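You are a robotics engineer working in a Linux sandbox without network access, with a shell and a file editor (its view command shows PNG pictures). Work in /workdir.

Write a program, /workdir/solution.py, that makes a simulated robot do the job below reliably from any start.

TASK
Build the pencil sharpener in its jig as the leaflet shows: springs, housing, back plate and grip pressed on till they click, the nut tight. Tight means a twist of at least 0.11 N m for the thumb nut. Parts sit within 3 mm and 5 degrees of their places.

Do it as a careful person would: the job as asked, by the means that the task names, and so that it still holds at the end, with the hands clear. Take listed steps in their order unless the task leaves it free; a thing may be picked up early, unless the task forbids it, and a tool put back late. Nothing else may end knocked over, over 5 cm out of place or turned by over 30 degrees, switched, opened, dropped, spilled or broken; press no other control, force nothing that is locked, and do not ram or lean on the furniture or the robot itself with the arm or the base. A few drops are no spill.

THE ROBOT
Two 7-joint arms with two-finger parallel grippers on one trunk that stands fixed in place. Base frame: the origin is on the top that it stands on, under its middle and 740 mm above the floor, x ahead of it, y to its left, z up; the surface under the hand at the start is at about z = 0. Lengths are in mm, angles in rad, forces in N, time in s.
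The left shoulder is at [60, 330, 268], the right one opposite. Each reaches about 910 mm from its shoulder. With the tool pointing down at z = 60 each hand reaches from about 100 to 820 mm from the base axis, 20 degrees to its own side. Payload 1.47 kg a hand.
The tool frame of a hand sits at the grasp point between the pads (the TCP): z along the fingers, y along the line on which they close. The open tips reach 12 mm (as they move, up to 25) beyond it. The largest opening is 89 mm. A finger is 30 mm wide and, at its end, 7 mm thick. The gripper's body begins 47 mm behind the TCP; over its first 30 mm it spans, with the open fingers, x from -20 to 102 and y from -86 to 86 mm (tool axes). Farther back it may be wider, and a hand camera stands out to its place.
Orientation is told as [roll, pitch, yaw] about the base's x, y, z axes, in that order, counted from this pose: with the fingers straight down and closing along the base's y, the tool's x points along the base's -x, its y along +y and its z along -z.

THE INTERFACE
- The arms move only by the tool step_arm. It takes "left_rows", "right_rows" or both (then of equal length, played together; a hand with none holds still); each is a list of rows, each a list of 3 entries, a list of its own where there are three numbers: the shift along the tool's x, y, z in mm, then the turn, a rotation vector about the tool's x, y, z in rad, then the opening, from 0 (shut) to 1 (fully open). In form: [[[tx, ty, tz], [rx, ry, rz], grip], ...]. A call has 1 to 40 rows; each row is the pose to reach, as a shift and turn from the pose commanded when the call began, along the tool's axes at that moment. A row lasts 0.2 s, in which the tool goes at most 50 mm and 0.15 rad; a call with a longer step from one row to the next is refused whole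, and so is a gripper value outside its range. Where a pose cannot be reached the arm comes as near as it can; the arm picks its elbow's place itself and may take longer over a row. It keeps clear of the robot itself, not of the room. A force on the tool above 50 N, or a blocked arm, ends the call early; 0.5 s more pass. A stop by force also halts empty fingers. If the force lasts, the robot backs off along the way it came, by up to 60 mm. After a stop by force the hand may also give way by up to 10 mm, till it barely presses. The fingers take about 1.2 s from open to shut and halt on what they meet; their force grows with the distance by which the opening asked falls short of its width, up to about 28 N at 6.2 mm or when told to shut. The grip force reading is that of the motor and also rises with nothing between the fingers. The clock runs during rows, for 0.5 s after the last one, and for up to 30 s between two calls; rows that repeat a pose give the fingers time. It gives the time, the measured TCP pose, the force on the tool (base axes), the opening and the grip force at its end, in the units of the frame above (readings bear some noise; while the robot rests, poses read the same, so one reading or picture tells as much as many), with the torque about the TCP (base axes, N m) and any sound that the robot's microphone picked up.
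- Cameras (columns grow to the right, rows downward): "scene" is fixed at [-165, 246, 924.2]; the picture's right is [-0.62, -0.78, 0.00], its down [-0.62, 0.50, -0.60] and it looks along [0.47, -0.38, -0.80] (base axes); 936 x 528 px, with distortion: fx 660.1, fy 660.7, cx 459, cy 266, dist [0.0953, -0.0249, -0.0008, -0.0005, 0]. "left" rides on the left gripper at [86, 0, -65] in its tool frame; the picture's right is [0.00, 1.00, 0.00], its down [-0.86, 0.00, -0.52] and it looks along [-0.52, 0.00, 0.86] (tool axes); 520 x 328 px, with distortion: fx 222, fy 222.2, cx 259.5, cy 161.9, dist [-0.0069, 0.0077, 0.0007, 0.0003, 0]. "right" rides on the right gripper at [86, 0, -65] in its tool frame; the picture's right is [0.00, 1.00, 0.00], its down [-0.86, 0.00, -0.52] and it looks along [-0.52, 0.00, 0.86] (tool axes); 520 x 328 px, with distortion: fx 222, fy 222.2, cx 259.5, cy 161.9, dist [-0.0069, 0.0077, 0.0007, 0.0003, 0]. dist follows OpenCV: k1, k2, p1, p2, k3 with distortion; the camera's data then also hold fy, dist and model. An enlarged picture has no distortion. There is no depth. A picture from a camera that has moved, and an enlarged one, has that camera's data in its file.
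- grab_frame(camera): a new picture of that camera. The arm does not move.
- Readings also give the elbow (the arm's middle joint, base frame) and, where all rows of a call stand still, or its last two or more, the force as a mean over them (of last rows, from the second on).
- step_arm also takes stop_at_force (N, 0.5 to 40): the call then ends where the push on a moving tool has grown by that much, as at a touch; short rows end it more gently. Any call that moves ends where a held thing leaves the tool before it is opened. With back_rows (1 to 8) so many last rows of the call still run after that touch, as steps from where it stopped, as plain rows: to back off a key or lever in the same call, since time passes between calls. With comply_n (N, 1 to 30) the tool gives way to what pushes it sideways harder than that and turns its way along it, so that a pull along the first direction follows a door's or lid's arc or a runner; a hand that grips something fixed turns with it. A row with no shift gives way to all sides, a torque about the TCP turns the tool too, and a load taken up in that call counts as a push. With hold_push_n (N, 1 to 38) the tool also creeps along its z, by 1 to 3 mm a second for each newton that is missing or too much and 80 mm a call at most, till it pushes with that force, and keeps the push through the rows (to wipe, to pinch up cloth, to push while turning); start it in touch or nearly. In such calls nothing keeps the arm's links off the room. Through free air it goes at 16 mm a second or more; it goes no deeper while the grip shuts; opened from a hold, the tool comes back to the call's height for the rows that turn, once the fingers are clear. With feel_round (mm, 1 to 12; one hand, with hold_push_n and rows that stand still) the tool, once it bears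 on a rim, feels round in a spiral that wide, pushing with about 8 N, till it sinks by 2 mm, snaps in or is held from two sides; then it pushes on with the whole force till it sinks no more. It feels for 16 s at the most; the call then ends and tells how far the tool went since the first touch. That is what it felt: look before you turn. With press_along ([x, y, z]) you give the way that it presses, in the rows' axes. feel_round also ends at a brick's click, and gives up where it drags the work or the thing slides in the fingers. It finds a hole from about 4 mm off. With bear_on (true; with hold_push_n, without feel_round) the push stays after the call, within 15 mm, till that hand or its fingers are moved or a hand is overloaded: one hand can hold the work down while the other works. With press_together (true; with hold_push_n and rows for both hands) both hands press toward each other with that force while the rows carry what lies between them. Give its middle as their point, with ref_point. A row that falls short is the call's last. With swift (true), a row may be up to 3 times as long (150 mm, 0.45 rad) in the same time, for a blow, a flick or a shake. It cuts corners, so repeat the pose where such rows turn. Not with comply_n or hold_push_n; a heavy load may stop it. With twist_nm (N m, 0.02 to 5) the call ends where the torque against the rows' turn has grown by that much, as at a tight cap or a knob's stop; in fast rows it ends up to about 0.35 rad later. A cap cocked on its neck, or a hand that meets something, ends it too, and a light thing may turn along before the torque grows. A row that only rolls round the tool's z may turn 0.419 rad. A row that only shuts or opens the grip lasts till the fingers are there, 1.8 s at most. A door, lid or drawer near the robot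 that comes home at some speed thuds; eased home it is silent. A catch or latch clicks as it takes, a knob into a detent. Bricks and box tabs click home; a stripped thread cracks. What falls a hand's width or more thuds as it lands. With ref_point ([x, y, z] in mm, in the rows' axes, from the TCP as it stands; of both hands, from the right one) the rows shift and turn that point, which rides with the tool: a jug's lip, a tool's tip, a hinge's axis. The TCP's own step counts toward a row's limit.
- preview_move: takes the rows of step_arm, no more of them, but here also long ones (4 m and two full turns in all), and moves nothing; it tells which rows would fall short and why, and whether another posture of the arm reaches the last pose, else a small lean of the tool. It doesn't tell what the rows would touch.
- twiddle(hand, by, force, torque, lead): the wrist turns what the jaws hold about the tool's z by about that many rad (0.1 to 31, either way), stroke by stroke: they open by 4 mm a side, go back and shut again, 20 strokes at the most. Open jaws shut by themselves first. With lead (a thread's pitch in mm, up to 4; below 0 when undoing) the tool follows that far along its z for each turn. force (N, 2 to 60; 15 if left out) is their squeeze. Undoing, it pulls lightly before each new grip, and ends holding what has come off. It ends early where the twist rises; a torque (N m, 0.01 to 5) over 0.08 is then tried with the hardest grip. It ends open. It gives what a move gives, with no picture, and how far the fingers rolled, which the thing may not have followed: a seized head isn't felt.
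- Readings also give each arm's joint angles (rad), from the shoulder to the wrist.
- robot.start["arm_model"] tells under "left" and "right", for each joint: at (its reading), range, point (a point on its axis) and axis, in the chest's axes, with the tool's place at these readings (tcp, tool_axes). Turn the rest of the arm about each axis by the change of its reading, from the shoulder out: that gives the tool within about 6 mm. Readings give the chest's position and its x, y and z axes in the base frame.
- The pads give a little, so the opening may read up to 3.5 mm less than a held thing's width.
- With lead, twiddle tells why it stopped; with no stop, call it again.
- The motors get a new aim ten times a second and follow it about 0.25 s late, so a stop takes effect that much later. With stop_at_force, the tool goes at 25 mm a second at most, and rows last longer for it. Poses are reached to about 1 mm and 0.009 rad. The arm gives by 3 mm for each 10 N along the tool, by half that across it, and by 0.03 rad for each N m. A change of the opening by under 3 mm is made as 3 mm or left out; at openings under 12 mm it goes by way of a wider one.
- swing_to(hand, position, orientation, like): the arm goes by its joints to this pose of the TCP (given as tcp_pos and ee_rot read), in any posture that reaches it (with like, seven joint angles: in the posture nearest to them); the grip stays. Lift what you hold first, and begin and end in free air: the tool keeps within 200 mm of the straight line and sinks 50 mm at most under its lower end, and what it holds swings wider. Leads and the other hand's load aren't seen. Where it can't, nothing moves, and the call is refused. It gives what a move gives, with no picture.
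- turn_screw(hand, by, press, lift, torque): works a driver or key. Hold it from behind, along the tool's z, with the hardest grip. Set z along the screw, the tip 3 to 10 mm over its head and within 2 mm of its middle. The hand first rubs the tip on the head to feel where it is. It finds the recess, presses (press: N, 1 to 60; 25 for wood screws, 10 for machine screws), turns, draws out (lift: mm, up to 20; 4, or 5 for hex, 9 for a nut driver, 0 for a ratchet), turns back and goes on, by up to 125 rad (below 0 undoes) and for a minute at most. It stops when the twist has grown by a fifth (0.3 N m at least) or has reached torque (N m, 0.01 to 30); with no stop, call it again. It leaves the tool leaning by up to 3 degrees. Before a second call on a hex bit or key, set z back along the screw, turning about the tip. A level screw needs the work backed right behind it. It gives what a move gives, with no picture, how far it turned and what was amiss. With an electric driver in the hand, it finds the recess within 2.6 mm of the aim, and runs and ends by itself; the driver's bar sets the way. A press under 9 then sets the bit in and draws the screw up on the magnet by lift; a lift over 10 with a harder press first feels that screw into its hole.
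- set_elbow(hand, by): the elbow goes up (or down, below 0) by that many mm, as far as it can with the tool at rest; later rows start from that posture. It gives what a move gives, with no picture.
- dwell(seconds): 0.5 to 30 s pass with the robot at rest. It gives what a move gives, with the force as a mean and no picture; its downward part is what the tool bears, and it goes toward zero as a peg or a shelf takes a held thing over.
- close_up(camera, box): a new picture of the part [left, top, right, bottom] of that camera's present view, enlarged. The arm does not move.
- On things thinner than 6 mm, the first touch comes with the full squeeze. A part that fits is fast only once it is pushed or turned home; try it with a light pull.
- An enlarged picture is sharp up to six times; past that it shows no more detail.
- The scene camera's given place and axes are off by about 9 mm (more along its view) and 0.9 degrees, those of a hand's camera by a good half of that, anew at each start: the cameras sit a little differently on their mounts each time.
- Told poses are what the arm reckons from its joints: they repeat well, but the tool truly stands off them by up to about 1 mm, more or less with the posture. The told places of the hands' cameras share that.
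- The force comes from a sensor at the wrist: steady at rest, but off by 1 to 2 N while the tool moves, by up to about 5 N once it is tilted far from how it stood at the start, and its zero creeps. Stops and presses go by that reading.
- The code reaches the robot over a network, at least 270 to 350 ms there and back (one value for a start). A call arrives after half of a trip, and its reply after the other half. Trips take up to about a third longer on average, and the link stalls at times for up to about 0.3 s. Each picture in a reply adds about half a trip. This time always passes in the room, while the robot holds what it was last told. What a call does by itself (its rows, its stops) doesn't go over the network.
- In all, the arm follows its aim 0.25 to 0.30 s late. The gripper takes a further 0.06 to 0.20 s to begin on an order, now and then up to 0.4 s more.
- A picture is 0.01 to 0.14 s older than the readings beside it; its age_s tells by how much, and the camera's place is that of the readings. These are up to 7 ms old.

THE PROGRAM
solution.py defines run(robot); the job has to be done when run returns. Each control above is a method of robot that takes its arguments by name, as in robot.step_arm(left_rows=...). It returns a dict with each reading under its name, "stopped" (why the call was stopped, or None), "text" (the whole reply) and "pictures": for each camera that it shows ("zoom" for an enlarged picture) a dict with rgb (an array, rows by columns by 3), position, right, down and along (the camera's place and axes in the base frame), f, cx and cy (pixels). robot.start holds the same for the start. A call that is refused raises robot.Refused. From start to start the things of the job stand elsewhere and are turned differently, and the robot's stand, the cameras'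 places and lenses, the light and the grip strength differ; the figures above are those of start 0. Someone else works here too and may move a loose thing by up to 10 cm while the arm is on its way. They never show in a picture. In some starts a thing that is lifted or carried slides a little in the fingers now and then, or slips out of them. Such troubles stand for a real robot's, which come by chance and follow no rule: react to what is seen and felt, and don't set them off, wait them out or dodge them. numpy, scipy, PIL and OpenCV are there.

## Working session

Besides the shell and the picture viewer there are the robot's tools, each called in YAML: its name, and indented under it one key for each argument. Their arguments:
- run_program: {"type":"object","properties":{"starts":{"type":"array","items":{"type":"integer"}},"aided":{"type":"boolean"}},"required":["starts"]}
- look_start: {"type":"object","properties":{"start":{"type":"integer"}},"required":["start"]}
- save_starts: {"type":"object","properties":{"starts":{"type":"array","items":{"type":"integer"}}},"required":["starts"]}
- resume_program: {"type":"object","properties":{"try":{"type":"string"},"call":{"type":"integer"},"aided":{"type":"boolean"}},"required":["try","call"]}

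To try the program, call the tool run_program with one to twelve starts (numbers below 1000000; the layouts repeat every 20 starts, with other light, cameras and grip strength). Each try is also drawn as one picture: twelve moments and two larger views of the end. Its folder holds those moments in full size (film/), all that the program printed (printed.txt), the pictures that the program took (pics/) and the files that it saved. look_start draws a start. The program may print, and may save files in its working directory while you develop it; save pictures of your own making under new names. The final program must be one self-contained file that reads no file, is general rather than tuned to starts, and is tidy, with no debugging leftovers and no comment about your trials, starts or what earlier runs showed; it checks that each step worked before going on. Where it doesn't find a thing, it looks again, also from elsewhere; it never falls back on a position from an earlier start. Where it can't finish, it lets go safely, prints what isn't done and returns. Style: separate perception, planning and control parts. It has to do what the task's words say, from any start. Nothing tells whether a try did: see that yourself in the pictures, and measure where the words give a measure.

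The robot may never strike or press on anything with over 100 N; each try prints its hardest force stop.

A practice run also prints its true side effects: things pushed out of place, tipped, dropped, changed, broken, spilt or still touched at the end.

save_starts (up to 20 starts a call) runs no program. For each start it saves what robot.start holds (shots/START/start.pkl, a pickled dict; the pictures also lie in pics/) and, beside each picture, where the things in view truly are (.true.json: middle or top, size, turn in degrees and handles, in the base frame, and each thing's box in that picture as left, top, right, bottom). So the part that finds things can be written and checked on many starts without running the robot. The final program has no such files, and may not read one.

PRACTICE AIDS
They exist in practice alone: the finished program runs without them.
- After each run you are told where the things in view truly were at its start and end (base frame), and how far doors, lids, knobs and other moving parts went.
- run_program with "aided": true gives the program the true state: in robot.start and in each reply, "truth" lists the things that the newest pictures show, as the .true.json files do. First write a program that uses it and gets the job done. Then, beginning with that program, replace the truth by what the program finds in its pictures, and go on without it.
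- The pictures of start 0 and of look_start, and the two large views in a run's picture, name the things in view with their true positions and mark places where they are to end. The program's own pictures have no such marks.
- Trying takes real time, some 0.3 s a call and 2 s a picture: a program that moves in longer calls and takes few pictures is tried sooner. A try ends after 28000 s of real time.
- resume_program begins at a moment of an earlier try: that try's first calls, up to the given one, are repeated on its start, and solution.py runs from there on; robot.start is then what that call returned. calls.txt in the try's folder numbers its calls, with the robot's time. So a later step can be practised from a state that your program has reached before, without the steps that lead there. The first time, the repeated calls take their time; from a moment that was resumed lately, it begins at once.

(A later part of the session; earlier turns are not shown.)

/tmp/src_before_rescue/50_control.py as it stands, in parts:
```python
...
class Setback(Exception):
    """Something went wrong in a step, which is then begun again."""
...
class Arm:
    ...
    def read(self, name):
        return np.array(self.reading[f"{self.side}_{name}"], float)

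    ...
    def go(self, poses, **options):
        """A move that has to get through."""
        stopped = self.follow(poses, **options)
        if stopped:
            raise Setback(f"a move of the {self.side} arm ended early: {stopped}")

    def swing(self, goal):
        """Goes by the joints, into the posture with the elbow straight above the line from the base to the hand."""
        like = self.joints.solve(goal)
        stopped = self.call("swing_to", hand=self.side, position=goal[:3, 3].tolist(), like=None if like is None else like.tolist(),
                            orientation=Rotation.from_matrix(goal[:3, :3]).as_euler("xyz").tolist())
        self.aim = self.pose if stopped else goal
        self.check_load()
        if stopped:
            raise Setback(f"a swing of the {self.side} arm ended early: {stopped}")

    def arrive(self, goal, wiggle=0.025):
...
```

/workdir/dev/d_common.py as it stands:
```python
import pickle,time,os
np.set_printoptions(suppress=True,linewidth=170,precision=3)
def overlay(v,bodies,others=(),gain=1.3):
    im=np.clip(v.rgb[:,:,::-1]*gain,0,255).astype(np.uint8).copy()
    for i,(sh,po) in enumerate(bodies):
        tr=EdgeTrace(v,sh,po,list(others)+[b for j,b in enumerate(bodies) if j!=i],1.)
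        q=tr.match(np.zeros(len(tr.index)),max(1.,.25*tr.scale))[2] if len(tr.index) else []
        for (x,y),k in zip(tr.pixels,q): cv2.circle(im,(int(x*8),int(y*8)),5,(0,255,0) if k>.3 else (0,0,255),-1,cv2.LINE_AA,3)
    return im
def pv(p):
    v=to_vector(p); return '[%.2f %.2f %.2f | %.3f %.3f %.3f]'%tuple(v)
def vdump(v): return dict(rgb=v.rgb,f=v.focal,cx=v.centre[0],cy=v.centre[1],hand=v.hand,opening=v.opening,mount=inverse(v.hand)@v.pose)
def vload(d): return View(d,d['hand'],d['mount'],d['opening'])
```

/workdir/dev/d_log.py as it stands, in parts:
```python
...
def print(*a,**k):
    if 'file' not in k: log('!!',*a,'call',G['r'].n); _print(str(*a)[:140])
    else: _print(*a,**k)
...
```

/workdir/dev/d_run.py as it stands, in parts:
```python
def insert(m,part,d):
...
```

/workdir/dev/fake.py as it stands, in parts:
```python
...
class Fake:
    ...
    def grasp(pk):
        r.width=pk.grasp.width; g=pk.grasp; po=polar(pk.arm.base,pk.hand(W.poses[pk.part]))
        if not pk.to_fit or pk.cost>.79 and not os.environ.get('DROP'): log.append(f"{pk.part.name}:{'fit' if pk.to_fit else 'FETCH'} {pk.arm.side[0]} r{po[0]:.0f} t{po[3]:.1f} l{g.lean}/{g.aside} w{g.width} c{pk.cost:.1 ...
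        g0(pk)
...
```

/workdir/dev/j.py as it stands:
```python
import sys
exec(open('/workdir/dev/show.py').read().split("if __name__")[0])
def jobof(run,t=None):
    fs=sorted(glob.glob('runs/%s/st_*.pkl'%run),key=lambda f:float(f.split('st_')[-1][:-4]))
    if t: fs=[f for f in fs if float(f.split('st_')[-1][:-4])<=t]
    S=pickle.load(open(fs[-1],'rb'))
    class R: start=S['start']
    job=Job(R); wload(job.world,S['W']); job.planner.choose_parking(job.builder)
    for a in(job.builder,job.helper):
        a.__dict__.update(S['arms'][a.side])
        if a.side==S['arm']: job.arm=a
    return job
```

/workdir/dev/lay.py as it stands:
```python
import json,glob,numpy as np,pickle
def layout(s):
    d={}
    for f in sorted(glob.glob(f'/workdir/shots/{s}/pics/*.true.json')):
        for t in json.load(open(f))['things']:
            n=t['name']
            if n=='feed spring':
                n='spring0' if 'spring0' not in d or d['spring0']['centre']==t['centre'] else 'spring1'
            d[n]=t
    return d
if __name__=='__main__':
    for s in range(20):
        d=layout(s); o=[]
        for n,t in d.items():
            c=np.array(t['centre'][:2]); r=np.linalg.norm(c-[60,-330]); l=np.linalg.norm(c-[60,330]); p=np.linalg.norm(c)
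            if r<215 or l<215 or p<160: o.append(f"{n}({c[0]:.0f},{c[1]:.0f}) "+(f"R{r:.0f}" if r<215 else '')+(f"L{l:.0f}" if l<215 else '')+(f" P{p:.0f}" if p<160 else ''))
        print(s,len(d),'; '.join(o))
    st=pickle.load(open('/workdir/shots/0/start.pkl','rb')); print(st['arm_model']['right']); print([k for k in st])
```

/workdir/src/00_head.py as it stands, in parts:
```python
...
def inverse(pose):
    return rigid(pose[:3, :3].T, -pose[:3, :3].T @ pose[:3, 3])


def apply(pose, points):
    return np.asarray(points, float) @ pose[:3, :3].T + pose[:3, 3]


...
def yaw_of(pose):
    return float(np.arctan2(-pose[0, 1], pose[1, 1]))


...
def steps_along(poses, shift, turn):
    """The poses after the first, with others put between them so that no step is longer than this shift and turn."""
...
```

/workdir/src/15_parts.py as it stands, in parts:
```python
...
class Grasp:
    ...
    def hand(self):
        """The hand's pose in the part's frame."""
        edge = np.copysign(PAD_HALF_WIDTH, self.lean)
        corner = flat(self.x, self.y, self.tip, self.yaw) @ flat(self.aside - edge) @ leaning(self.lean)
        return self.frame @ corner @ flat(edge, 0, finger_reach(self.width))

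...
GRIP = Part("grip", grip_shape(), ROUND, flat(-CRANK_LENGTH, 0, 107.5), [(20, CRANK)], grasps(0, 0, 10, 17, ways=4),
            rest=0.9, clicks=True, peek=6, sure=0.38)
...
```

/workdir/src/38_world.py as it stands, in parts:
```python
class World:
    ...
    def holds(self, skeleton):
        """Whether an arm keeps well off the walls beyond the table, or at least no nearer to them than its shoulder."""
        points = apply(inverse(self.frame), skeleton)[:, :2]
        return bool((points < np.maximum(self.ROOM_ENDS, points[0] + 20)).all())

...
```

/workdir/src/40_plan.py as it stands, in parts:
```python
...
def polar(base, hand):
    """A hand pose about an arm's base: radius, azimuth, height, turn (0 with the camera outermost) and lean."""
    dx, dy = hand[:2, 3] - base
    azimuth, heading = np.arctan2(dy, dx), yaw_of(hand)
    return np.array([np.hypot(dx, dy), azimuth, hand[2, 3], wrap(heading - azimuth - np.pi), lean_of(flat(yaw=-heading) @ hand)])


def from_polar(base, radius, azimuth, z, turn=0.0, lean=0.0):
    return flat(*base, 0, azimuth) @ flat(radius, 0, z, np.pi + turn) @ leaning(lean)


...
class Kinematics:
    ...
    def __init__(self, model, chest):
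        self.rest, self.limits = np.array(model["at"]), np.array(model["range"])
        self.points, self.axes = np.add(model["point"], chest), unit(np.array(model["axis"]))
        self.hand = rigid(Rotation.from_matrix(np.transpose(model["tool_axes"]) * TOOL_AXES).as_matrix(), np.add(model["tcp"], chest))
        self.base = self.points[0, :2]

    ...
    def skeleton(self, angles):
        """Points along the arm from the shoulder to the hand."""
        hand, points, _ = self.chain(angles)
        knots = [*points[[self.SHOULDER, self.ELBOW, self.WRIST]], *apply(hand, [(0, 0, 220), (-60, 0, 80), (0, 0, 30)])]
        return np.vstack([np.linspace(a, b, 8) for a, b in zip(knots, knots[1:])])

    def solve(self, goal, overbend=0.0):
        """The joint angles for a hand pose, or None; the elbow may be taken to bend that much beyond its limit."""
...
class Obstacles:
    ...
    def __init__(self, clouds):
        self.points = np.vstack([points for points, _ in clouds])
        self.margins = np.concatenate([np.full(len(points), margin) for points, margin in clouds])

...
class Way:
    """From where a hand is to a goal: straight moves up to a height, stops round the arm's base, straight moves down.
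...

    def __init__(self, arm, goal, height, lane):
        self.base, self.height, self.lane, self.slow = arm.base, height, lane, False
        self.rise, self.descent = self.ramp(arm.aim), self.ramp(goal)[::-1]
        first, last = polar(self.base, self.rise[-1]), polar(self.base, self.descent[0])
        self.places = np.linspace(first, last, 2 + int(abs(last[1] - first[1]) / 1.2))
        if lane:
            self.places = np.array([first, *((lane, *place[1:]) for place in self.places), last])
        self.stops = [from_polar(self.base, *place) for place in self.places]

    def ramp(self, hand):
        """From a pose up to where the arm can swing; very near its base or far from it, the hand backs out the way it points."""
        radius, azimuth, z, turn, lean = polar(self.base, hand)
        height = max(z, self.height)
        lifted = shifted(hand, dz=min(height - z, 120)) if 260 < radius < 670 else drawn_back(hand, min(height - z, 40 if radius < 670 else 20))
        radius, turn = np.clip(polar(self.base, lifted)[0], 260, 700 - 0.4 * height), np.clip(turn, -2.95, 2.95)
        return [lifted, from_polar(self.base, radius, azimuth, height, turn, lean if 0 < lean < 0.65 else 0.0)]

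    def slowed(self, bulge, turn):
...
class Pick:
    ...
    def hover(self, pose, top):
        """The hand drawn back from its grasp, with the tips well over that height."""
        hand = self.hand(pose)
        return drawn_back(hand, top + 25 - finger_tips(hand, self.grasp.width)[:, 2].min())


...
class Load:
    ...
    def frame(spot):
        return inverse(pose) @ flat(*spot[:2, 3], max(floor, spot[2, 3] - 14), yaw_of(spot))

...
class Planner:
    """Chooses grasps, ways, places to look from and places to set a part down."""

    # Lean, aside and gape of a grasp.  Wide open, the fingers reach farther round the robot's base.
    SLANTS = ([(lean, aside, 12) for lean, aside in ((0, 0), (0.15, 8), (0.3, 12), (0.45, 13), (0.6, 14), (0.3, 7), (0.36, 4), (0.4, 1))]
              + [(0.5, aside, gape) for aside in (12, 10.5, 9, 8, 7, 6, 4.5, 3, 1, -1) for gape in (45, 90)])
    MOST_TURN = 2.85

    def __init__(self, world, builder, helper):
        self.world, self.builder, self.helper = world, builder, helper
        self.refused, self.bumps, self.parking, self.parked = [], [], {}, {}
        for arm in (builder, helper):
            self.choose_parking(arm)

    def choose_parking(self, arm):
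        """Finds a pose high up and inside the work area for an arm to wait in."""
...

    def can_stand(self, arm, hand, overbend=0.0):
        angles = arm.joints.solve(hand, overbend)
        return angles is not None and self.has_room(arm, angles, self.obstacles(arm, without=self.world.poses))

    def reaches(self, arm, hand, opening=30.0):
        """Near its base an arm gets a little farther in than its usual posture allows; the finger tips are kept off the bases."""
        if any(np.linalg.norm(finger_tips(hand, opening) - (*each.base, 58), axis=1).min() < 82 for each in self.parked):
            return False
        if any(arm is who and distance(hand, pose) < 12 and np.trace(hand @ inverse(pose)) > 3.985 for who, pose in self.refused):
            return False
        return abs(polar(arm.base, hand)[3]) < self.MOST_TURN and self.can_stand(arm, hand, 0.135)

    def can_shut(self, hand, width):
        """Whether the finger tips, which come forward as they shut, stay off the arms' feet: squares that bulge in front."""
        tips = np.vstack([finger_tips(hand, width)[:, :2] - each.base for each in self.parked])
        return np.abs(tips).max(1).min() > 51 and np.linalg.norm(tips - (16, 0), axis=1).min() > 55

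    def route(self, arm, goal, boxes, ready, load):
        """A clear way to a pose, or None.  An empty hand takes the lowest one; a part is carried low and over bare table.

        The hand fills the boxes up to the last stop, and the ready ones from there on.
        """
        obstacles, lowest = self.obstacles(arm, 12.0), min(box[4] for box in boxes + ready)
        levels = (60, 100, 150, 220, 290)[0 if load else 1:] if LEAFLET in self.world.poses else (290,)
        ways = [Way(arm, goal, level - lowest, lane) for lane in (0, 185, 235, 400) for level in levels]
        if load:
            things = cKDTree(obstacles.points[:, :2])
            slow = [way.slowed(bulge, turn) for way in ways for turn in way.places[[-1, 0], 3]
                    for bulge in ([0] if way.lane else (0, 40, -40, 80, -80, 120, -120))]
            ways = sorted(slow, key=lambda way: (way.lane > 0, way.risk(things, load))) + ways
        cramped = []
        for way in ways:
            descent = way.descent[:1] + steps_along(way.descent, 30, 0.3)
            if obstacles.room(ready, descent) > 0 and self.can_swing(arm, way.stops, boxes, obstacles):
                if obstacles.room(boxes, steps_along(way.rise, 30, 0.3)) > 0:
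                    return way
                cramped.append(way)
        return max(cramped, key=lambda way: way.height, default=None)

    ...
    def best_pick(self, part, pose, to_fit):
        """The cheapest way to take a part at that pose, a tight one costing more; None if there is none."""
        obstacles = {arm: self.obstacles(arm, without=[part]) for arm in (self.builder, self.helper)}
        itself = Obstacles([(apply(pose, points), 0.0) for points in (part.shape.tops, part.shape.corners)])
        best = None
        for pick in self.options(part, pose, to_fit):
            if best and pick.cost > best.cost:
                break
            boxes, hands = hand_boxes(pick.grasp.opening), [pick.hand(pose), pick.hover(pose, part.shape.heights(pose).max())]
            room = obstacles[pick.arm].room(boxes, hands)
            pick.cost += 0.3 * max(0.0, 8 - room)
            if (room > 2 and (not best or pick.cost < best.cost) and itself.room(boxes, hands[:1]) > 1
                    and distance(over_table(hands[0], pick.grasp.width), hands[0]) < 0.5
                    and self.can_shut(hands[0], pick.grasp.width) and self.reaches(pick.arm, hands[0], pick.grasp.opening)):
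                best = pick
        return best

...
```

```bash
cd /workdir; awk '/== fit the grip/,0' runs/046_start123/log.txt | cut -c1-220 | head -20; cat > /tmp/a.py <<'E'
exec(open('/workdir/dev/j.py').read())
np.set_printoptions(suppress=True,linewidth=200,precision=2)
for run in ('046_start123','046_start143'):
    job=jobof(run); W=job.world; P=job.planner; print([p.name for p in W.fitted][-1], W.frame[:3,3], yaw_of(W.frame))
    pick=P.pick(GRIP); pose=W.poses[GRIP]; print(pick.arm.side,pick.cost,pick.grasp)
    arm=pick.arm
    def show(n,h):
        a=arm.joints.solve(h,0.135)
        print(n,polar(arm.base,h), None if a is None else apply(inverse(W.frame),arm.joints.skeleton(a))[:,0].max().round(), P.can_stand(arm,h,0.135))
    hov=pick.hover(pose,25.4)
    show('grasp',pick.hand(pose)); show('hover',hov)
    for level in (100,150,220):
        way=Way(arm,hov,level+25,0)
        for h in steps_along([*way.descent,hov],20,.1): show('  ',h)
        print()
E
python /tmp/a.py 2>&1 | cut -c1-200 | head -70
```

```text
== fit the grip call 900 t 1714.9 real 2501 cpu 165 pics 247
   # 908 step_arm stopped in row 1 (right hand): the arm was blocked (forearm on something outside); the commanded pose is now the measured one  [12.1, -135.5, 131.9] t 1729.4
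!! Setback in 'fit the grip': a move of the right arm ended early: stopped in row 1 (right hand): the arm was blocked (forearm on something outside); the commanded pose is now the measured one. call 908
   seek grip 0.58 [  12.76 -144.7 ]
   survey missing [] t1740.4
   # 926 step_arm stopped in row 6 (right hand): the arm was blocked (forearm on something outside); the commanded pose is now the measured one  [10.5, -138.0, 134.2] t 1758.5
!! Setback in 'fit the grip': a move of the right arm ended early: stopped in row 6 (right hand): the arm was blocked (forearm on something outside); the commanded pose is now the measured one. call 926
   seek grip 0.57 [  13.01 -144.84]
   survey missing [] t1769.1
   # 943 step_arm stopped in row 1 (right hand): the arm was blocked (forearm on something outside); the commanded pose is now the measured one  [12.7, -135.4, 131.8] t 1782.4
!! Setback in 'fit the grip': a move of the right arm ended early: stopped in row 1 (right hand): the arm was blocked (forearm on something outside); the commanded pose is now the measured one. call 943
   # 944 step_arm stopped in row 2 (right hand): the arm was blocked (forearm on something outside); the commanded pose is now the measured one  [12.9, -136.1, 143.8] t 1785.1
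!! Setback in 'fit the grip': a move of the right arm ended early: stopped in row 2 (right hand): the arm was blocked (forearm on something outside); the commanded pose is now the measured one. call 944
   seek grip 0.63 [  12.95 -145.24]
   survey missing [] t1790.2
   # 959 step_arm stopped in row 1 (right hand): the arm was blocked (forearm on something outside); the commanded pose is now the measured one  [12.7, -136.1, 131.6] t 1802.8
!! Setback in 'fit the grip': a move of the right arm ended early: stopped in row 1 (right hand): the arm was blocked (forearm on something outside); the commanded pose is now the measured one. call 959
   seek grip 0.62 [  12.88 -145.51]
   survey missing [] t1808.0
   # 974 step_arm stopped in row 1 (right hand): the arm was blocked (forearm on something outside); the commanded pose is now the measured one  [13.4, -135.9, 132.1] t 1821.5
thumb nut [266.25 130.37   0.47] -0.7874641067004189
right 0.19634954084936185 Grasp(x=0, y=0, tip=10, width=17, yaw=3.141592653589793, aside=0.0, lean=0.0, gape=12.0, frame=array([[ 1., -0.,  0.,  0.],
       [ 0.,  1.,  0.,  0.],
       [ 0.,  0.,  1.,  0.],
       [ 0.,  0.,  0.,  1.]]))
grasp [190.98   1.82  35.36   0.79  -0.  ] 289.0 True
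hover [190.98   1.82  75.36   0.79  -0.  ] 343.0 True
   [242.75   1.82 122.59   0.79  -0.  ] 307.0 True
   [225.49   1.82 120.18   0.79  -0.  ] 327.0 True
   [208.24   1.82 117.77   0.79  -0.  ] 348.0 True
   [190.98   1.82 115.36   0.79  -0.  ] 370.0 False
   [190.98   1.82  95.36   0.79  -0.  ] 359.0 False
   [190.98   1.82  75.36   0.79  -0.  ] 343.0 True

   [246.2    1.82 163.07   0.79  -0.  ] 322.0 True
   [232.39   1.82 151.14   0.79  -0.  ] 333.0 True
   [218.59   1.82 139.21   0.79  -0.  ] 345.0 True
   [204.79   1.82 127.29   0.79  -0.  ] 357.0 False
   [190.98   1.82 115.36   0.79  -0.  ] 370.0 False
   [190.98   1.82  95.36   0.79  -0.  ] 359.0 False
   [190.98   1.82  75.36   0.79  -0.  ] 343.0 True

   [251.37   1.82 228.79   0.79  -0.  ] 331.0 True
   [242.75   1.82 212.59   0.79  -0.  ] 337.0 True
   [234.12   1.82 196.38   0.79  -0.  ] 343.0 True
   [225.49   1.82 180.18   0.79  -0.  ] 349.0 True
   [216.86   1.82 163.97   0.79  -0.  ] 355.0 False
   [208.24   1.82 147.77   0.79  -0.  ] 360.0 False
   [199.61   1.82 131.56   0.79  -0.  ] 365.0 False
   [190.98   1.82 115.36   0.79  -0.  ] 370.0 False
   [190.98   1.82  95.36   0.79  -0.  ] 359.0 False
   [190.98   1.82  75.36   0.79  -0.  ] 343.0 True

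thumb nut [265.17 130.46   0.42] -0.7841124228202739
right 0.19634954084936207 Grasp(x=0, y=0, tip=10, width=17, yaw=3.141592653589793, aside=0.0, lean=0.0, gape=12.0, frame=array([[ 1., -0.,  0.,  0.],
       [ 0.,  1.,  0.,  0.],
       [ 0.,  0.,  1.,  0.],
       [ 0.,  0.,  0.,  1.]]))
grasp [191.08   1.82  35.36   0.79  -0.  ] 288.0 True
hover [191.08   1.82  75.36   0.79  -0.  ] 342.0 True
   [242.77   1.82 122.59   0.79  -0.  ] 307.0 True
   [225.54   1.82 120.18   0.79  -0.  ] 326.0 True
   [208.31   1.82 117.77   0.79  -0.  ] 347.0 True
   [191.08   1.82 115.36   0.79  -0.  ] 369.0 False
   [191.08   1.82  95.36   0.79  -0.  ] 358.0 False
   [191.08   1.82  75.36   0.79  -0.  ] 342.0 True

   [246.22   1.82 163.07   0.79  -0.  ] 322.0 True
   [232.43   1.82 151.14   0.79  -0.  ] 333.0 True
   [218.65   1.82 139.21   0.79  -0.  ] 344.0 True
   [204.87   1.82 127.29   0.79  -0.  ] 356.0 False
   [191.08   1.82 115.36   0.79  -0.  ] 369.0 False
   [191.08   1.82  95.36   0.79  -0.  ] 358.0 False
   [191.08   1.82  75.36   0.79  -0.  ] 342.0 True

   [251.39   1.82 228.79   0.79  -0.  ] 330.0 True
   [242.77   1.82 212.59   0.79  -0.  ] 336.0 True
   [234.16   1.82 196.38   0.79  -0.  ] 342.0 True
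   [225.54   1.82 180.18   0.79  -0.  ] 348.0 True
   [216.93   1.82 163.97   0.79  -0.  ] 354.0 False
   [208.31   1.82 147.77   0.79  -0.  ] 359.0 False
   [199.7    1.82 131.56   0.79  -0.  ] 364.0 False
   [191.08   1.82 115.36   0.79  -0.  ] 369.0 False
   [191.08   1.82  95.36   0.79  -0.  ] 358.0 False
   [191.08   1.82  75.36   0.79  -0.  ] 342.0 True
```

```bash
cd /workdir; cat dev/fake.py | cut -c1-220; cat dev/rep.py; cat dev/off.py | cut -c1-200
```

```text
# offline kinematic test of the planner + job logic
exec(open('/workdir/dev/t7.py').read().split("def tints")[0])
import lay,traceback
TR[RING]=('ring gear',np.pi/4,0)
def truth_of(s):
    T=dict(lay.layout(s)); J=None
    for f in glob.glob(f'runs/03[01]_start{s}/a.pkl'):
        d=pickle.load(open(f,'rb')); T.update(d['truth']); J=d.get('jig',J)
    if J is None:
        J=pickle.load(open('dev/jigs.pkl','rb')).get(s) if os.path.exists('dev/jigs.pkl') else None
    P={p:tpose(T,p) for p in TR}; t=T['leaflet']; P[LEAFLET]=flat(*t['centre'][:2],.4,np.radians(t['yaw']+90)); P[JIG]=J
    return P
class Fake:
    class Refused(Exception): pass
    def __init__(s,k):
        s.start=pickle.load(open(f'shots/{k}/start.pkl','rb')); s.r=dict(s.start,stopped=None); s.n=0; s.t=0
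        s.K={n:Kinematics(s.start['arm_model'][n],s.start['chest position']) for n in('left','right')}; s.width=None; s.held=False
    def pose(s,n): return rigid(Rotation.from_euler('xyz',s.r[n+'_ee_rot']).as_matrix(),s.r[n+'_tcp_pos'])
    def set(s,n,p):
        s.r=dict(s.r,stopped=None,heard=None); s.r[n+'_tcp_pos']=p[:3,3]; s.r[n+'_ee_rot']=Rotation.from_matrix(p[:3,:3]).as_euler('xyz'); s.n+=1
    def step_arm(s,**a):
        n='left' if 'left_rows' in a else 'right'; rows=a[n+'_rows']; assert 1<=len(rows)<=40; r=rows[-1]
        d=np.linalg.norm(np.diff([[0,0,0]]+[q[0] for q in rows],axis=0),axis=1); assert d.max()<50
        s.t+=1+(max(d.sum()/25,.2*len(rows)) if 'stop_at_force' in a else .2*len(rows))
        s.set(n,s.pose(n)@from_vector(np.r_[r[0]*TOOL_AXES,r[1]*TOOL_AXES])); w=r[2]*88.8
        s.r[n+'_grip_width']=max(w,s.width or 0) if w==0 else w
        if w>0 and s.held: s.width=None
        s.held=w==0
        if len(rows)==2 and rows[0]==rows[1]: s.r['heard']='snap'
        return s.r
    def swing_to(s,hand,position,orientation,like):
        s.set(hand,rigid(Rotation.from_euler('xyz',orientation).as_matrix(),position)); s.t+=3
        if like is None: print('   no like',position)
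        else: s.r[hand+'_joint angles']=like
        return s.r
    def preview_move(s,**a): return dict(text='every row is in reach')
    def twiddle(s,**a): return dict(s.r,stopped='torque asked for')
def test(k):
    P=truth_of(k)
    if P[JIG] is None: print(k,'no jig'); return
    r=Fake(k); j=Job(r); W=j.world; log=[]; t0=time.time()
    class V:
        def __init__(s,a): s.hand=a.pose
    Arm.picture=lambda a,box: V(a)
    def survey(things,near,stations=9):
        j.use(j.builder); c=W.cells(); j.travel_to_any(j.builder,j.planner.viewpoints(c,np.exp(-np.linalg.norm(c[:,:2]-near[:2,3],axis=1)/150)),0)
        for t in things:
            if P.get(t) is not None: W.put(t,W.last_seen.get(t,P[t]))
            else: log.append('?'+t.name)
        return [t for t in things if t not in W.poses]
    j.survey=survey
    globals()['find_leaflet']=lambda v,f: Fit(P[LEAFLET],1.)
    globals()['calibrate']=lambda v,sh,p,o,m: (log.append('cal%d'%len(v)),(Fit(p,1.),m))[1]
    W.locate=lambda *a: True; W.locate_jig=W.locate_fitted=lambda *a: None; W.seated=lambda *a: True
    W.locate_held=lambda p,g,h,v: (Fit(h,1.),False); A=iter([1.,-.5]+[0.]*99); W.locate_crank=lambda v: next(A)
    g0=j.grasp
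    def grasp(pk):
        r.width=pk.grasp.width; g=pk.grasp; po=polar(pk.arm.base,pk.hand(W.poses[pk.part]))
        if not pk.to_fit or pk.cost>.79 and not os.environ.get('DROP'): log.append(f"{pk.part.name}:{'fit' if pk.to_fit else 'FETCH'} {pk.arm.side[0]} r{po[0]:.0f} t{po[3]:.1f} l{g.lean}/{g.aside} w{g.width} c{pk.cost:.1
        g0(pk)
    j.grasp=grasp
    if os.environ.get('DROP'):
        rnd=np.random.default_rng(k+int(os.environ['DROP'])); f0=j.fit; done=set(); lost={}
        def fit():
            p=j.load.pick.part
            if p.turns!=ROUND or p in done: return f0()
            done.add(p); a=j.load.pose[:2,3]; ob=j.planner.obstacles(j.arm); tr=cKDTree(ob.points[ob.points[:,2]<100,:2])
            while True:
                xy=a+(W.frame[:2,3]-a)*rnd.uniform()+rnd.normal(0,40,2)
                tilt=np.pi if rnd.uniform()<.2 and p not in(BUSH,COLLAR) else np.pi/2
                lost[p]=p.shape.on_table(flat(*xy,0,rnd.uniform(0,6.3))@leaning(tilt)@flat(yaw=rnd.uniform(0,6)))
                if tr.query(apply(lost[p],p.shape.corners)[:,:2])[0].min()>7: break
            log.append('\n  DROP %s t%.1f r%.0f gap%.0f'%(p.name,tilt,polar(j.builder.base,lost[p])[0],tr.query(xy)[0])); j.arm.load_width=None; r.width=None; raise Setback('slip')
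        j.fit=fit
        def sf(p,V,place=None): log.append('v%d'%len(V)); return Fit(lost.pop(p) if p in lost else W.last_seen[p],1.)
        W.seek_fallen=sf
    for name,step in j.todo:
        try: j.persist(name,step)
        except Stuck as e:
            log.append('STUCK '+str(e)); pickle.dump((k,{q.name:v for q,v in {**W.last_seen,**W.poses}.items() if q in W.poses or 'fit the '+q.name==name},[q.name for q in W.fitted],[q.name for q in W.pegged],name[8:]),o
            if p: W.lift(p[0]); W.fitted.append(p[0]); W.put(p[0],W.frame@p[0].seat); j.load=None; j.arm.load_width=None
    print(k,'calls',r.n,'t',round(r.t),'cpu',round(time.time()-t0),'|',' | '.join(log),flush=True)
if __name__=='__main__':
    for k in sys.argv[1:]: test(int(k))
def rep(f,*pairs):
    p='/workdir/src/'+f if '/' not in f else f; s=open(p).read()
    for a,b in zip(pairs[::2],pairs[1::2]):
        assert s.count(a)==1,(s.count(a),a)
        s=s.replace(a,b)
    open(p,'w').write(s)
import glob,sys
for f in sorted(glob.glob('/workdir/src/[0-9]*.py')): exec(open(f).read())
exec(open('/workdir/dev/d_common.py').read())
sys.path.insert(0,'/workdir/dev'); from mont import mont
```

```bash
cd /workdir; cat > /tmp/e.py <<'E'
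import sys; sys.path.insert(0,'dev'); from rep import rep
rep('40_plan.py',
'''    def __init__(self, arm, goal, height, lane):
        self.base, self.height, self.lane, self.slow = arm.base, height, lane, False
''','''    def __init__(self, arm, goal, height, lane, allowed):
        self.base, self.height, self.lane, self.allowed, self.slow = arm.base, height, lane, allowed, False
''',
'''        return [lifted, from_polar(self.base, radius, azimuth, height, turn, lean if 0 < lean < 0.65 else 0.0)]
''','''        top = from_polar(self.base, radius, azimuth, height, turn, lean if 0 < lean < 0.65 else 0.0)
        return [lifted if self.allowed(lifted) else hand, top]
''',
'''    def can_stand(self, arm, hand, overbend=0.0):
''','''    def keeps_off_walls(self, arm, hand):
        angles = arm.joints.solve(hand, self.OVERBEND)
        return angles is None or self.world.holds(arm.joints.skeleton(angles))

    def can_stand(self, arm, hand, overbend=0.0):
''',
'''self.can_stand(arm, hand, 0.135)''','''self.can_stand(arm, hand, self.OVERBEND)''',
'''    MOST_TURN = 2.85
''','''    MOST_TURN, OVERBEND = 2.85, 0.135
''',
'''        ways = [Way(arm, goal, level - lowest, lane) for lane in (0, 185, 235, 400) for level in levels]
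''','''        ways = [Way(arm, goal, level - lowest, lane, partial(self.keeps_off_walls, arm)) for lane in (0, 185, 235, 400) for level in levels]
''',
'''                    and self.can_shut(hands[0], pick.grasp.width) and self.reaches(pick.arm, hands[0], pick.grasp.opening)):
''','''                    and self.can_shut(hands[0], pick.grasp.width) and self.reaches(pick.arm, hands[0], pick.grasp.opening)
                    and self.keeps_off_walls(pick.arm, hands[1])):
''')
rep('50_control.py',
'''            raise Setback(f"a move of the {self.side} arm ended early: {stopped}")
''','''            raise (Unreachable if "blocked" in stopped else Setback)(f"a move of the {self.side} arm ended early: {stopped}")
''',
'''            raise Setback(f"a swing of the {self.side} arm ended early: {stopped}")
''','''            raise (Unreachable if "blocked" in stopped else Setback)(f"a swing of the {self.side} arm ended early: {stopped}")
''')
E
python /tmp/e.py; (python dev/fake.py 0 1 2 3 4 5 6 7 8 9 > /tmp/f0.txt 2>&1 &  python dev/fake.py 10 11 12 13 14 15 16 17 18 19 > /tmp/f1.txt 2>&1; wait); cat /tmp/f0.txt /tmp/f1.txt | cut -c1-330; grep -h -i 'blocked' runs/04[2-6]*/log.txt | grep '#' | cut -c1-150 | sed 's/# [0-9]* //; s/row [0-9]*//' | cut -c1-100 | sort | uniq -c
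```

```text
0 calls 384 t 842 cpu 8 | cal6 | collar:FETCH r r173 t0.3 l0.15/8 w18 c1.3 | thumb nut:FETCH r r163 t0.0 l0.15/8 w24 c0.4
1 calls 426 t 929 cpu 14 | cal6 | chuck:FETCH r r308 t0.2 l0/0 w5 c0.7 | front plate:FETCH r r569 t-0.2 l0/0 w8 c0.8 | ring gear:FETCH r r124 t0.5 l0.3/12 w42 c1.0 | collar:FETCH r r157 t0.0 l0.15/8 w18 c0.4 | thumb nut:FETCH r r144 t0.0 l0.15/8 w24 c0.4
2 calls 436 t 956 cpu 13 | cal6 | chuck:FETCH r r185 t0.1 l0/0 w5 c0.7 | bush:FETCH r r127 t0.0 l0.3/12 w16 c0.9 | drawer:fit r r283 t-1.0 l0.0/0.0 w46 c1.2 | ring gear:FETCH r r172 t-0.1 l0.15/8 w42 c0.5 | collar:FETCH r r170 t0.0 l0.15/8 w18 c0.4 | crank:FETCH r r106 t-0.4 l0.3/12 w18 c1.0
3 calls 471 t 1021 cpu 13 | cal6 | front plate:FETCH r r737 t2.0 l0.15/8 w8 c1.6 | bush:FETCH r r600 t-2.1 l0.15/8 w16 c1.0 | ring gear:FETCH r r493 t1.5 l0/0 w56 c0.4 | cal6 | housing:FETCH l r467 t-1.2 l0/0 w58 c3.3 | crank:FETCH l r280 t-2.2 l0.6/14 w5 c6.1 | thumb nut:fit r r259 t-1.8 l0.0/0.0 w24 c6.1 | grip:fit r r191 t1.3
4 no jig
5 calls 412 t 909 cpu 14 | cal6 | chuck:fit r r324 t-1.0 l0.0/0.0 w46 c0.9 | drawer:fit r r414 t-1.9 l0.0/0.0 w46 c2.1 | ring gear:FETCH r r122 t0.6 l0.3/12 w42 c1.1 | collar:FETCH r r166 t0.0 l0.15/8 w18 c0.4 | crank:FETCH r r162 t-0.6 l0.15/8 w18 c0.6 | thumb nut:FETCH r r95 t0.0 l0.5/12 w24 c2.1
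6 calls 489 t 1059 cpu 19 | cal6 | chuck:FETCH r r285 t-1.5 l0/0 w5 c1.4 | front plate:FETCH r r478 t-0.2 l0/0 w8 c0.7 | bush:FETCH r r109 t0.3 l0.3/12 w16 c1.0 | drawer:FETCH r r352 t-1.7 l0.3/12 w46 c1.3 | ring gear:FETCH r r142 t-0.0 l0.15/8 w42 c0.5 | collar:FETCH r r150 t0.0 l0.15/8 w18 c0.4 | crank:FETCH r r114 t0.0 l0.3/1
7 calls 429 t 935 cpu 28 | cal6 | chuck:FETCH r r373 t-0.5 l0/0 w5 c0.8 | front plate:FETCH r r551 t-0.1 l0/0 w8 c0.7 | ring gear:FETCH r r103 t0.1 l0.3/12 w42 c0.9 | thumb nut:FETCH r r85 t0.0 l0.5/3 w24 c5.4 | grip:FETCH r r99 t0.0 l0.3/7 w17 c1.5
8 no jig
9 calls 463 t 992 cpu 15 | cal6 | bush:FETCH r r93 t0.0 l0.36/4 w16 c2.6 | chuck:FETCH r r315 t-1.2 l0/0 w5 c1.3 | front plate:FETCH r r477 t0.2 l0/0 w8 c0.7 | ring gear:FETCH r r130 t-0.1 l0.3/12 w42 c0.9 | collar:FETCH r r134 t0.0 l0.3/12 w18 c0.9
10 no jig
11 no jig
12 calls 462 t 1007 cpu 17 | cal6 | collar:FETCH r r93 t0.0 l0.36/4 w18 c2.6 | chuck:FETCH r r224 t-0.6 l0/0 w5 c0.9 | bush:FETCH r r132 t0.0 l0.3/12 w16 c0.9 | ring gear:FETCH r r110 t0.0 l0.3/12 w42 c0.9 | thumb nut:FETCH r r102 t0.0 l0.45/13 w24 c1.4
13 calls 391 t 857 cpu 14 | cal6 | collar:FETCH r r137 t-0.0 l0.3/12 w18 c0.9 | crank:FETCH r r141 t0.1 l0.15/8 w5 c1.2
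14 no jig
15 calls 399 t 881 cpu 16 | cal6 | bush:FETCH r r128 t0.0 l0.3/12 w16 c0.9 | ring gear:FETCH r r171 t-0.0 l0.15/8 w42 c0.5 | collar:FETCH r r120 t0.8 l0.3/12 w18 c1.1
16 no jig
17 calls 414 t 913 cpu 13 | cal6 | ring gear:FETCH r r147 t-0.1 l0.15/8 w42 c0.5 | collar:FETCH r r168 t0.0 l0.15/8 w18 c0.4 | crank:FETCH r r115 t0.1 l0.3/12 w5 c1.6 | grip:FETCH r r166 t0.0 l0.15/8 w17 c0.4
18 calls 443 t 973 cpu 18 | cal6 | chuck:FETCH r r230 t-0.3 l0/0 w5 c0.8 | front plate:fit r r449 t-1.2 l0.0/0.0 w58 c1.7 | bush:FETCH r r106 t0.0 l0.3/12 w16 c0.9 | drawer:fit r r329 t-1.1 l0.0/0.0 w46 c1.2 | ring gear:FETCH r r117 t0.4 l0.3/12 w56 c1.0 | collar:FETCH r r97 t0.0 l0.36/4 w18 c2.6
19 calls 417 t 911 cpu 20 | cal6 | chuck:FETCH r r378 t-0.1 l0/0 w5 c0.7 | spindle:fit r r361 t-2.0 l0.0/0.0 w8 c1.3 | collar:FETCH r r117 t0.5 l0.3/12 w18 c1.0 | crank:FETCH r r104 t-0.0 l0.3/12 w5 c1.6 | thumb nut:FETCH r r109 t0.0 l0.3/12 w24 c0.9
     21    step_arm stopped in  (right hand): the arm was blocked (forearm on something outside); the comman
      2    step_arm stopped in  (right hand): the arm was blocked (hand on the robot's body); the commanded 
      1    step_arm stopped in  (right hand): the arm was blocked; the commanded pose is now the measured on
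      8    swing_to stopped (left hand): the arm was blocked (forearm on something outside); the commanded p
      1    swing_to stopped (left hand): the arm was blocked; the commanded pose is now the measured one  [2
      1    swing_to stopped (right hand): the arm was blocked (forearm on something outside); the commanded 
      6    swing_to stopped (right hand): the arm was blocked; the commanded pose is now the measured one  [
```

```bash
cd /workdir; grep -n -B12 -A6 'blocked' runs/046_start109/log.txt | cut -c1-230 | head -40; echo; awk '/== run the nut/,0' runs/046_start124/log.txt | cut -c1-200 | grep -v 'saved' | head -90
```

```text
171-!! Setback in 'fit the bush': the bush isn't where it was. call 389
172-   seek bush 0.35 [313.31 149.83]
173-   seek_fallen 080 bush 0.73 at [320.55 152.52   7.83] tilt 1.57 views 6 truth[-0.6 -0.  -0.8] yaw 122.0 tilt 90
174-   approach right FETCH [551.97   1.07  65.77  -0.54   0.  ] w16 aside-13 lean0 c2.7 t699.9
175-  081 locate bush 0.82 [-0.2 0.4 -0.3|0.013 0.004 0.000] True truth[-0.7 -0.5 -0.8] yaw 122.0 tilt 90
176-  082 locate bush 0.87 [-0.0 0.0 -0.1|0.002 0.001 0.000] True truth[-0.7 -0.5 -0.8] yaw 122.0 tilt 90
177-  083 locate_held bush 0.82 (firm 0.82 loose 0.87) [-0.0 -0.1 0.2|0.001 0.002 -0.000]  truth[-0.6  0.4  0.2] yaw 122.0 tilt 90
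178-  084 locate_held bush 0.79 (firm 0.79 loose 0.88) [-0.0 -0.0 0.2|0.001 0.003 -0.000]  truth[-0.6  0.1  0.3] yaw 122.0 tilt 90
179-   grasp w 14.8 now 14.8 F[-0.4 -0.2 -0.7]
180-  085 locate_held bush 0.78 (firm 0.78 loose 0.88) [-0.0 -0.1 0.2|0.001 0.003 -0.000]  truth[-0.5  0.1  0.3] yaw 122.0 tilt 90
181-   # 423 step_arm touch  [311.6, 164.5, 25.9] t 723.3
182-   set_down [554.22   1.1   60.9    1.8    0.  ]
183:   # 429 step_arm stopped in row 12 (right hand): the arm was blocked (forearm on something outside); the commanded pose is now the measured one  [420.0, 143.2, 138.1] t 733.8
184:!! Setback in 'fit the bush': a move of the right arm ended early: stopped in row 12 (right hand): the arm was blocked (forearm on something outside); the commanded pose is now the measured one. call 429
185-   seek bush 0.31 [321.64 160.63]
186-   seek_fallen 086 bush 0.76 at [329.81 159.92   8.12] tilt 1.57 views 6 truth[-0.1  0.4 -1.1] yaw -103.0 tilt 90
187-   approach right FETCH [560.37   1.06  66.04  -1.3    0.  ] w16 aside-13 lean0 c2.9 t781.1
188-  087 locate bush 0.77 [-0.1 -0.1 -0.4|0.008 -0.004 0.000] True truth[-0.5  0.7 -1.1] yaw -103.0 tilt 90
189-  088 locate bush 0.84 [0.1 0.3 -0.5|0.001 -0.001 0.000] True truth[-1.   0.6 -1. ] yaw -103.0 tilt 90
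190-  089 locate_held bush 0.83 (firm 0.83 loose 0.86) [-0.3 -0.0 0.1|-0.004 0.007 0.004]  truth[-0.9  0.5 -1. ] yaw -104.0 tilt 90

== run the nut down call 951 t 1595.2 real 2453 cpu 253 pics 303
   roll -5.20 z137.8 w22.1
   roll -5.20 z137.6 w23.8
   roll -5.20 z137.3 w22.4
   roll -5.20 z137.9 w23.8
   roll -5.20 z138.3 w23.8
   roll -5.20 z138.0 w22.4
   roll -5.20 z138.3 w24.1
  224 locate_crank crank 0.75 [0.1 0.7 0.1|0.003 -0.033 -0.039] seat [0.6 0.2 0.1|-0.017 -0.031 -1.222]  truth[0.2 0.9 0.6] yaw 110.0 tilt 2
   roll -5.06 z137.9 w22.4
  225 locate_crank crank 0.79 [-0.3 -1.1 0.2|0.001 -0.018 0.056] seat [0.9 0.8 0.2|0.024 -0.005 2.656]  truth[0.3 1.  0.2] yaw -28.0 tilt 0
   roll -2.66 z138.6 w24.1
  226 locate_crank crank 0.84 [0.9 -0.8 -0.1|-0.002 -0.012 0.010] seat [0.9 -0.8 -0.1|-0.002 -0.012 0.010]  truth[0.1 0.7 0.3] yaw -179.0 tilt 0
   truth [('spindle', [293.0, -171.0, 77.0], -178.0, 0), ('crank', [275.0, -171.0, 112.0], -179.0, 0), ('thumb nut', [296.0, -170.0, 114.0], -100.0, 0)] jig yaw -0.1
== tighten the nut call 991 t 1745.6 real 2751 cpu 256 pics 307
  227 locate_crank crank 0.85 [0.9 -0.7 -0.1|-0.003 -0.013 0.012] seat [0.9 -0.7 -0.1|-0.003 -0.013 0.012]  truth[0.2 0.6 0.4] yaw -179.0 tilt 0
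   twiddle ': 2.199\nstrokes: 2'
   twiddle ': 2.199\nstrokes: 2'
   # 1008 twiddle the twist at the wrist rose to the torque asked for  [295.2, -171.1, 138.4] t 1804.3
   twiddle ': 0.297\nstrokes: 2\nstopped: the twist at the wrist rose to the torque asked for'
  228 locate_crank crank 0.77 [-0.2 -1.1 -0.4|0.004 -0.008 -0.135] seat [-1.0 -0.5 -0.4|-0.001 -0.010 -1.118]  truth[-0.1  0.7  0.5] yaw 116.0 tilt 0
  229 seated thumb nut 0.77 [-0.6 0.0 -0.1|-0.014 0.003 0.000] seat [-1.3 0.1 -0.1|-0.011 0.010 -1.118] True truth[ 0.5  0.6 -0.4] yaw 32.0 tilt 0
   truth [('spindle', [293.0, -167.0, 77.0], 117.0, 0), ('crank', [285.0, -151.0, 112.0], 116.0, 0), ('thumb nut', [295.0, -170.0, 114.0], 32.0, 0)] jig yaw -0.1
== turn the crank to its place call 1016 t 1819.7 real 2880 cpu 257 pics 311
  230 locate_crank crank 0.76 [-0.2 -1.1 -0.4|0.003 -0.008 -0.134] seat [-1.0 -0.4 -0.4|-0.002 -0.009 -1.117]  truth[-0.1  0.7  0.5] yaw 116.0 tilt 0
   roll 1.12 z138.2 w23.1
  231 locate_crank crank 0.85 [0.0 -1.0 -0.1|-0.002 -0.014 -0.004] seat [0.0 -1.0 -0.1|-0.002 -0.014 -0.004]  truth[0.  0.5 0.4] yaw 180.0 tilt 0
   truth [('spindle', [292.0, -171.0, 77.0], -179.0, 0), ('crank', [274.0, -171.0, 112.0], 180.0, 0), ('thumb nut', [295.0, -171.0, 114.0], 96.0, 0)] jig yaw -0.1
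== fit the grip call 1027 t 1840.5 real 2911 cpu 259 pics 314
   approach right fit [238.42  -1.05  75.36  -0.    -0.  ] w17 aside0.0 lean0.0 c0.0 t1852.9
  232 locate grip 0.61 [1.6 -0.1 -0.0|0.000 0.000 -0.000] True truth[0.8 0.1 0.1] yaw -123.0 tilt 0
  233 locate grip 0.58 [-0.1 -0.1 -0.1|0.000 0.000 -0.000] True truth[0.9 0.3 0.2] yaw -123.0 tilt 0
  234 locate_held grip 0.70 (firm 0.70 loose 0.72) [0.5 0.1 -0.6|0.004 -0.012 0.003]  truth[ 0.5 -0.3  0.6] yaw -123.0 tilt 0
  235 locate_held grip 0.65 (firm 0.65 loose 0.67) [0.5 0.1 -0.6|0.004 -0.012 0.003]  truth[ 0.7 -0.8  0.4] yaw -123.0 tilt 0
   grasp w 16.8 now 16.8 F[ 0.2 -0.2  0.4]
  236 locate_held grip 0.67 (firm 0.67 loose 0.70) [0.6 0.1 -0.6|0.004 -0.012 0.003]  truth[ 0.2  1.  -0.5] yaw -63.0 tilt 0
  237 locate_held grip 0.71 (firm 0.71 loose 0.73) [0.6 0.1 -0.6|0.003 -0.011 0.003]  truth[0.2 0.7 0.5] yaw -63.0 tilt 0
  238 locate_jig jig 0.75 [-0.4 -0.0 -0.4|-0.000 -0.000 -0.007]  
  239 locate_fitted crank 0.86 [0.1 -0.1 -0.0|0.000 -0.000 0.015] seat [0.1 -1.0 -0.0|0.000 -0.000 0.010]  truth[0.2 0.8 0.4] yaw 180.0 tilt 0
   line_up 20 [-0.4 -0.2 0.6|0.000 0.002 -0.005]
   # 1055 step_arm touch  [250.0, -171.8, 144.3] t 1885.2
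   feel_down [0.3 0.1 1.1|0.002 0.002 -0.000] F[-0.1 -0.5  1.6] w16.8
   # 1058 step_arm None snap [249.3, -171.9, 142.1] t 1889.1
   press True z142.8
  240 locate_fitted grip 0.64 [-0.1 -0.3 -0.0|-0.000 -0.000 0.000] seat [-0.4 -2.0 -0.0|-0.000 -0.000 -0.000]  truth[ 0.2  0.3 -0.1] yaw -63.0 tilt 2
  241 seated grip 0.64 [-0.1 -0.3 -0.0|-0.000 -0.000 0.000] seat [-0.4 -2.0 -0.0|-0.000 -0.000 -0.000] True truth[ 0.2  0.3 -0.1] yaw -63.0 tilt 2
== turn the crank to its place call 1063 t 1895.1 real 2991 cpu 263 pics 322
  242 locate_crank crank 0.71 [0.4 -0.7 0.4|-0.003 -0.023 0.023] seat [0.4 -0.7 0.4|-0.003 -0.023 0.023]  truth[0.2 0.7 0.5] yaw -179.0 tilt 2
   roll -0.02 z137.8 w22.1
  243 locate_crank crank 0.72 [0.3 -0.4 0.3|-0.001 -0.022 -0.008] seat [0.3 -0.3 0.3|0.000 -0.022 0.092]  truth[0.2 0.9 0.5] yaw -175.0 tilt 1
   roll -0.09 z138.2 w22.1
  244 locate_crank crank 0.71 [0.3 -0.3 0.3|-0.001 -0.017 -0.031] seat [0.3 -0.2 0.3|0.000 -0.017 0.069]  truth[0.2 0.3 0.4] yaw -176.0 tilt 1
   roll -0.07 z138.0 w22.1
  245 locate_crank crank 0.72 [0.2 -0.5 0.4|-0.001 -0.019 -0.028] seat [0.3 -0.5 0.4|0.000 -0.019 0.072]  truth[0.2 0.6 0.4] yaw -176.0 tilt 1
   roll -0.07 z138.6 w22.4
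  246 locate_crank crank 0.68 [0.4 -0.0 0.4|-0.001 -0.016 -0.044] seat [0.4 0.0 0.4|-0.000 -0.016 0.056]  truth[0.  0.7 0.4] yaw -177.0 tilt 1
   roll -0.06 z138.1 w22.1
!! Setback in 'turn the crank to its place': the crank doesn't stay in its place. call 1095
  247 locate_crank crank 0.27 [0.2 -0.8 -0.1|-0.002 0.032 -0.025] seat [-0.5 0.6 -0.1|0.043 0.012 -2.708]  truth[  3.  -12.6   3.8] yaw -25.0 tilt 4
  248 locate_crank crank 0.41 [1.0 -1.0 -0.4|0.002 0.016 -0.070] seat [-0.1 1.4 -0.4|-0.018 0.010 2.330]  truth[ 7.3 10.9  4.4] yaw -26.0 tilt 4
   roll -2.33 z139.3 w22.4
  249 locate_crank crank 0.27 [0.8 -0.0 -0.1|-0.001 0.062 0.000] seat [-0.7 -0.3 -0.1|0.084 0.020 -2.682]  truth[-36.2 -14.    2.2] yaw -150.0 tilt 3
  250 locate_crank crank 0.55 [-1.2 -0.6 0.3|-0.000 -0.015 -0.035] seat [-0.7 -1.1 0.3|0.003 -0.015 0.465]  truth[2.  8.4 3.4] yaw -152.0 tilt 4
   roll -0.47 z138.3 w22.8
  251 locate_crank crank 0.30 [-0.8 1.5 0.6|0.001 0.012 0.047] seat [-0.7 1.5 0.6|0.001 0.012 -0.036]  truth[-0.2  2.3  2.6] yaw -177.0 tilt 3
  252 locate_crank crank 0.48 [-1.6 -0.3 0.3|0.002 -0.027 -0.009] seat [-1.2 -1.0 0.3|0.008 -0.026 0.491]  truth[-1.7 18.8  2.7] yaw 180.0 tilt 5
   roll -0.49 z138.6 w24.1
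  253 locate_crank crank 0.36 [0.4 2.3 0.6|-0.012 -0.018 0.044] seat [0.8 2.2 0.6|-0.014 -0.016 -0.139]  truth[-0.6  1.2  3.2] yaw 176.0 tilt 3
   roll 0.14 z138.4 w23.8
  254 locate_crank crank 0.33 [-0.9 1.8 0.3|-0.016 0.039 0.026] seat [-1.2 1.6 0.3|-0.020 0.037 0.226]  truth[0.6 2.5 2.3] yaw -163.0 tilt 3
   roll -0.23 z138.4 w23.8
!! Setback in 'turn the crank to its place': the crank doesn't stay in its place. call 1137
   # 1142 step_arm touch  [296.0, -170.3, 146.9] t 2079.8
!! Setback in 'turn the crank to its place': a move of the right arm ended early: stopped in row 1 (right hand): the force on the tool changed by as much as was asked; the commanded pose now lies on t
   # 1146 step_arm touch  [295.5, -170.3, 146.7] t 2086.7
!! Setback in 'turn the crank to its place': a move of the right arm ended early: stopped in row 1 (right hand): the force on the tool changed by as much as was asked; the commanded pose now lies on t
   # 1150 step_arm touch  [295.6, -170.4, 146.8] t 2093.6
!! Setback in 'turn the crank to its place': a move of the right arm ended early: stopped in row 1 (right hand): the force on the tool changed by as much as was asked; the commanded pose now lies on t
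   # 1154 step_arm touch  [295.4, -170.0, 146.7] t 2100.5
!! Setback in 'turn the crank to its place': a move of the right arm ended early: stopped in row 1 (right hand): the force on the tool changed by as much as was asked; the commanded pose now lies on t
   # 1158 step_arm touch  [295.7, -170.4, 146.8] t 2107.4
!! Setback in 'turn the crank to its place': a move of the right arm ended early: stopped in row 1 (right hand): the force on the tool changed by as much as was asked; the commanded pose now lies on t
   # 1162 step_arm touch  [296.0, -170.6, 146.5] t 2114.3
!! Setback in 'turn the crank to its place': a move of the right arm ended early: stopped in row 1 (right hand): the force on the tool changed by as much as was asked; the commanded pose now lies on t
   # 1166 step_arm touch  [296.0, -170.7, 146.0] t 2121.3
!! Setback in 'turn the crank to its place': a move of the right arm ended early: stopped in row 1 (right hand): the force on the tool changed by as much as was asked; the commanded pose now lies on t
  255 locate_crank crank 0.58 [-0.5 -1.1 0.2|0.001 -0.033 -0.095] seat [1.1 0.5 0.2|0.039 -0.014 2.305]  truth[ 1.1 -0.5 -0.1] yaw -49.0 tilt 2
   roll -2.31 z138.0 w23.8
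  256 locate_crank crank 0.69 [0.3 -0.8 0.3|-0.005 -0.012 -0.010] seat [0.3 -0.8 0.3|-0.005 -0.012 -0.010]  truth[0.2 1.1 0.4] yaw 179.0 tilt 1
   truth [('spindle', [292.0, -171.0, 77.0], -180.0, 1), ('crank', [274.0, -170.0, 112.0], 179.0, 1), ('thumb nut', [295.0, -170.0, 114.0], 96.0, 1)] jig yaw -0.4
```

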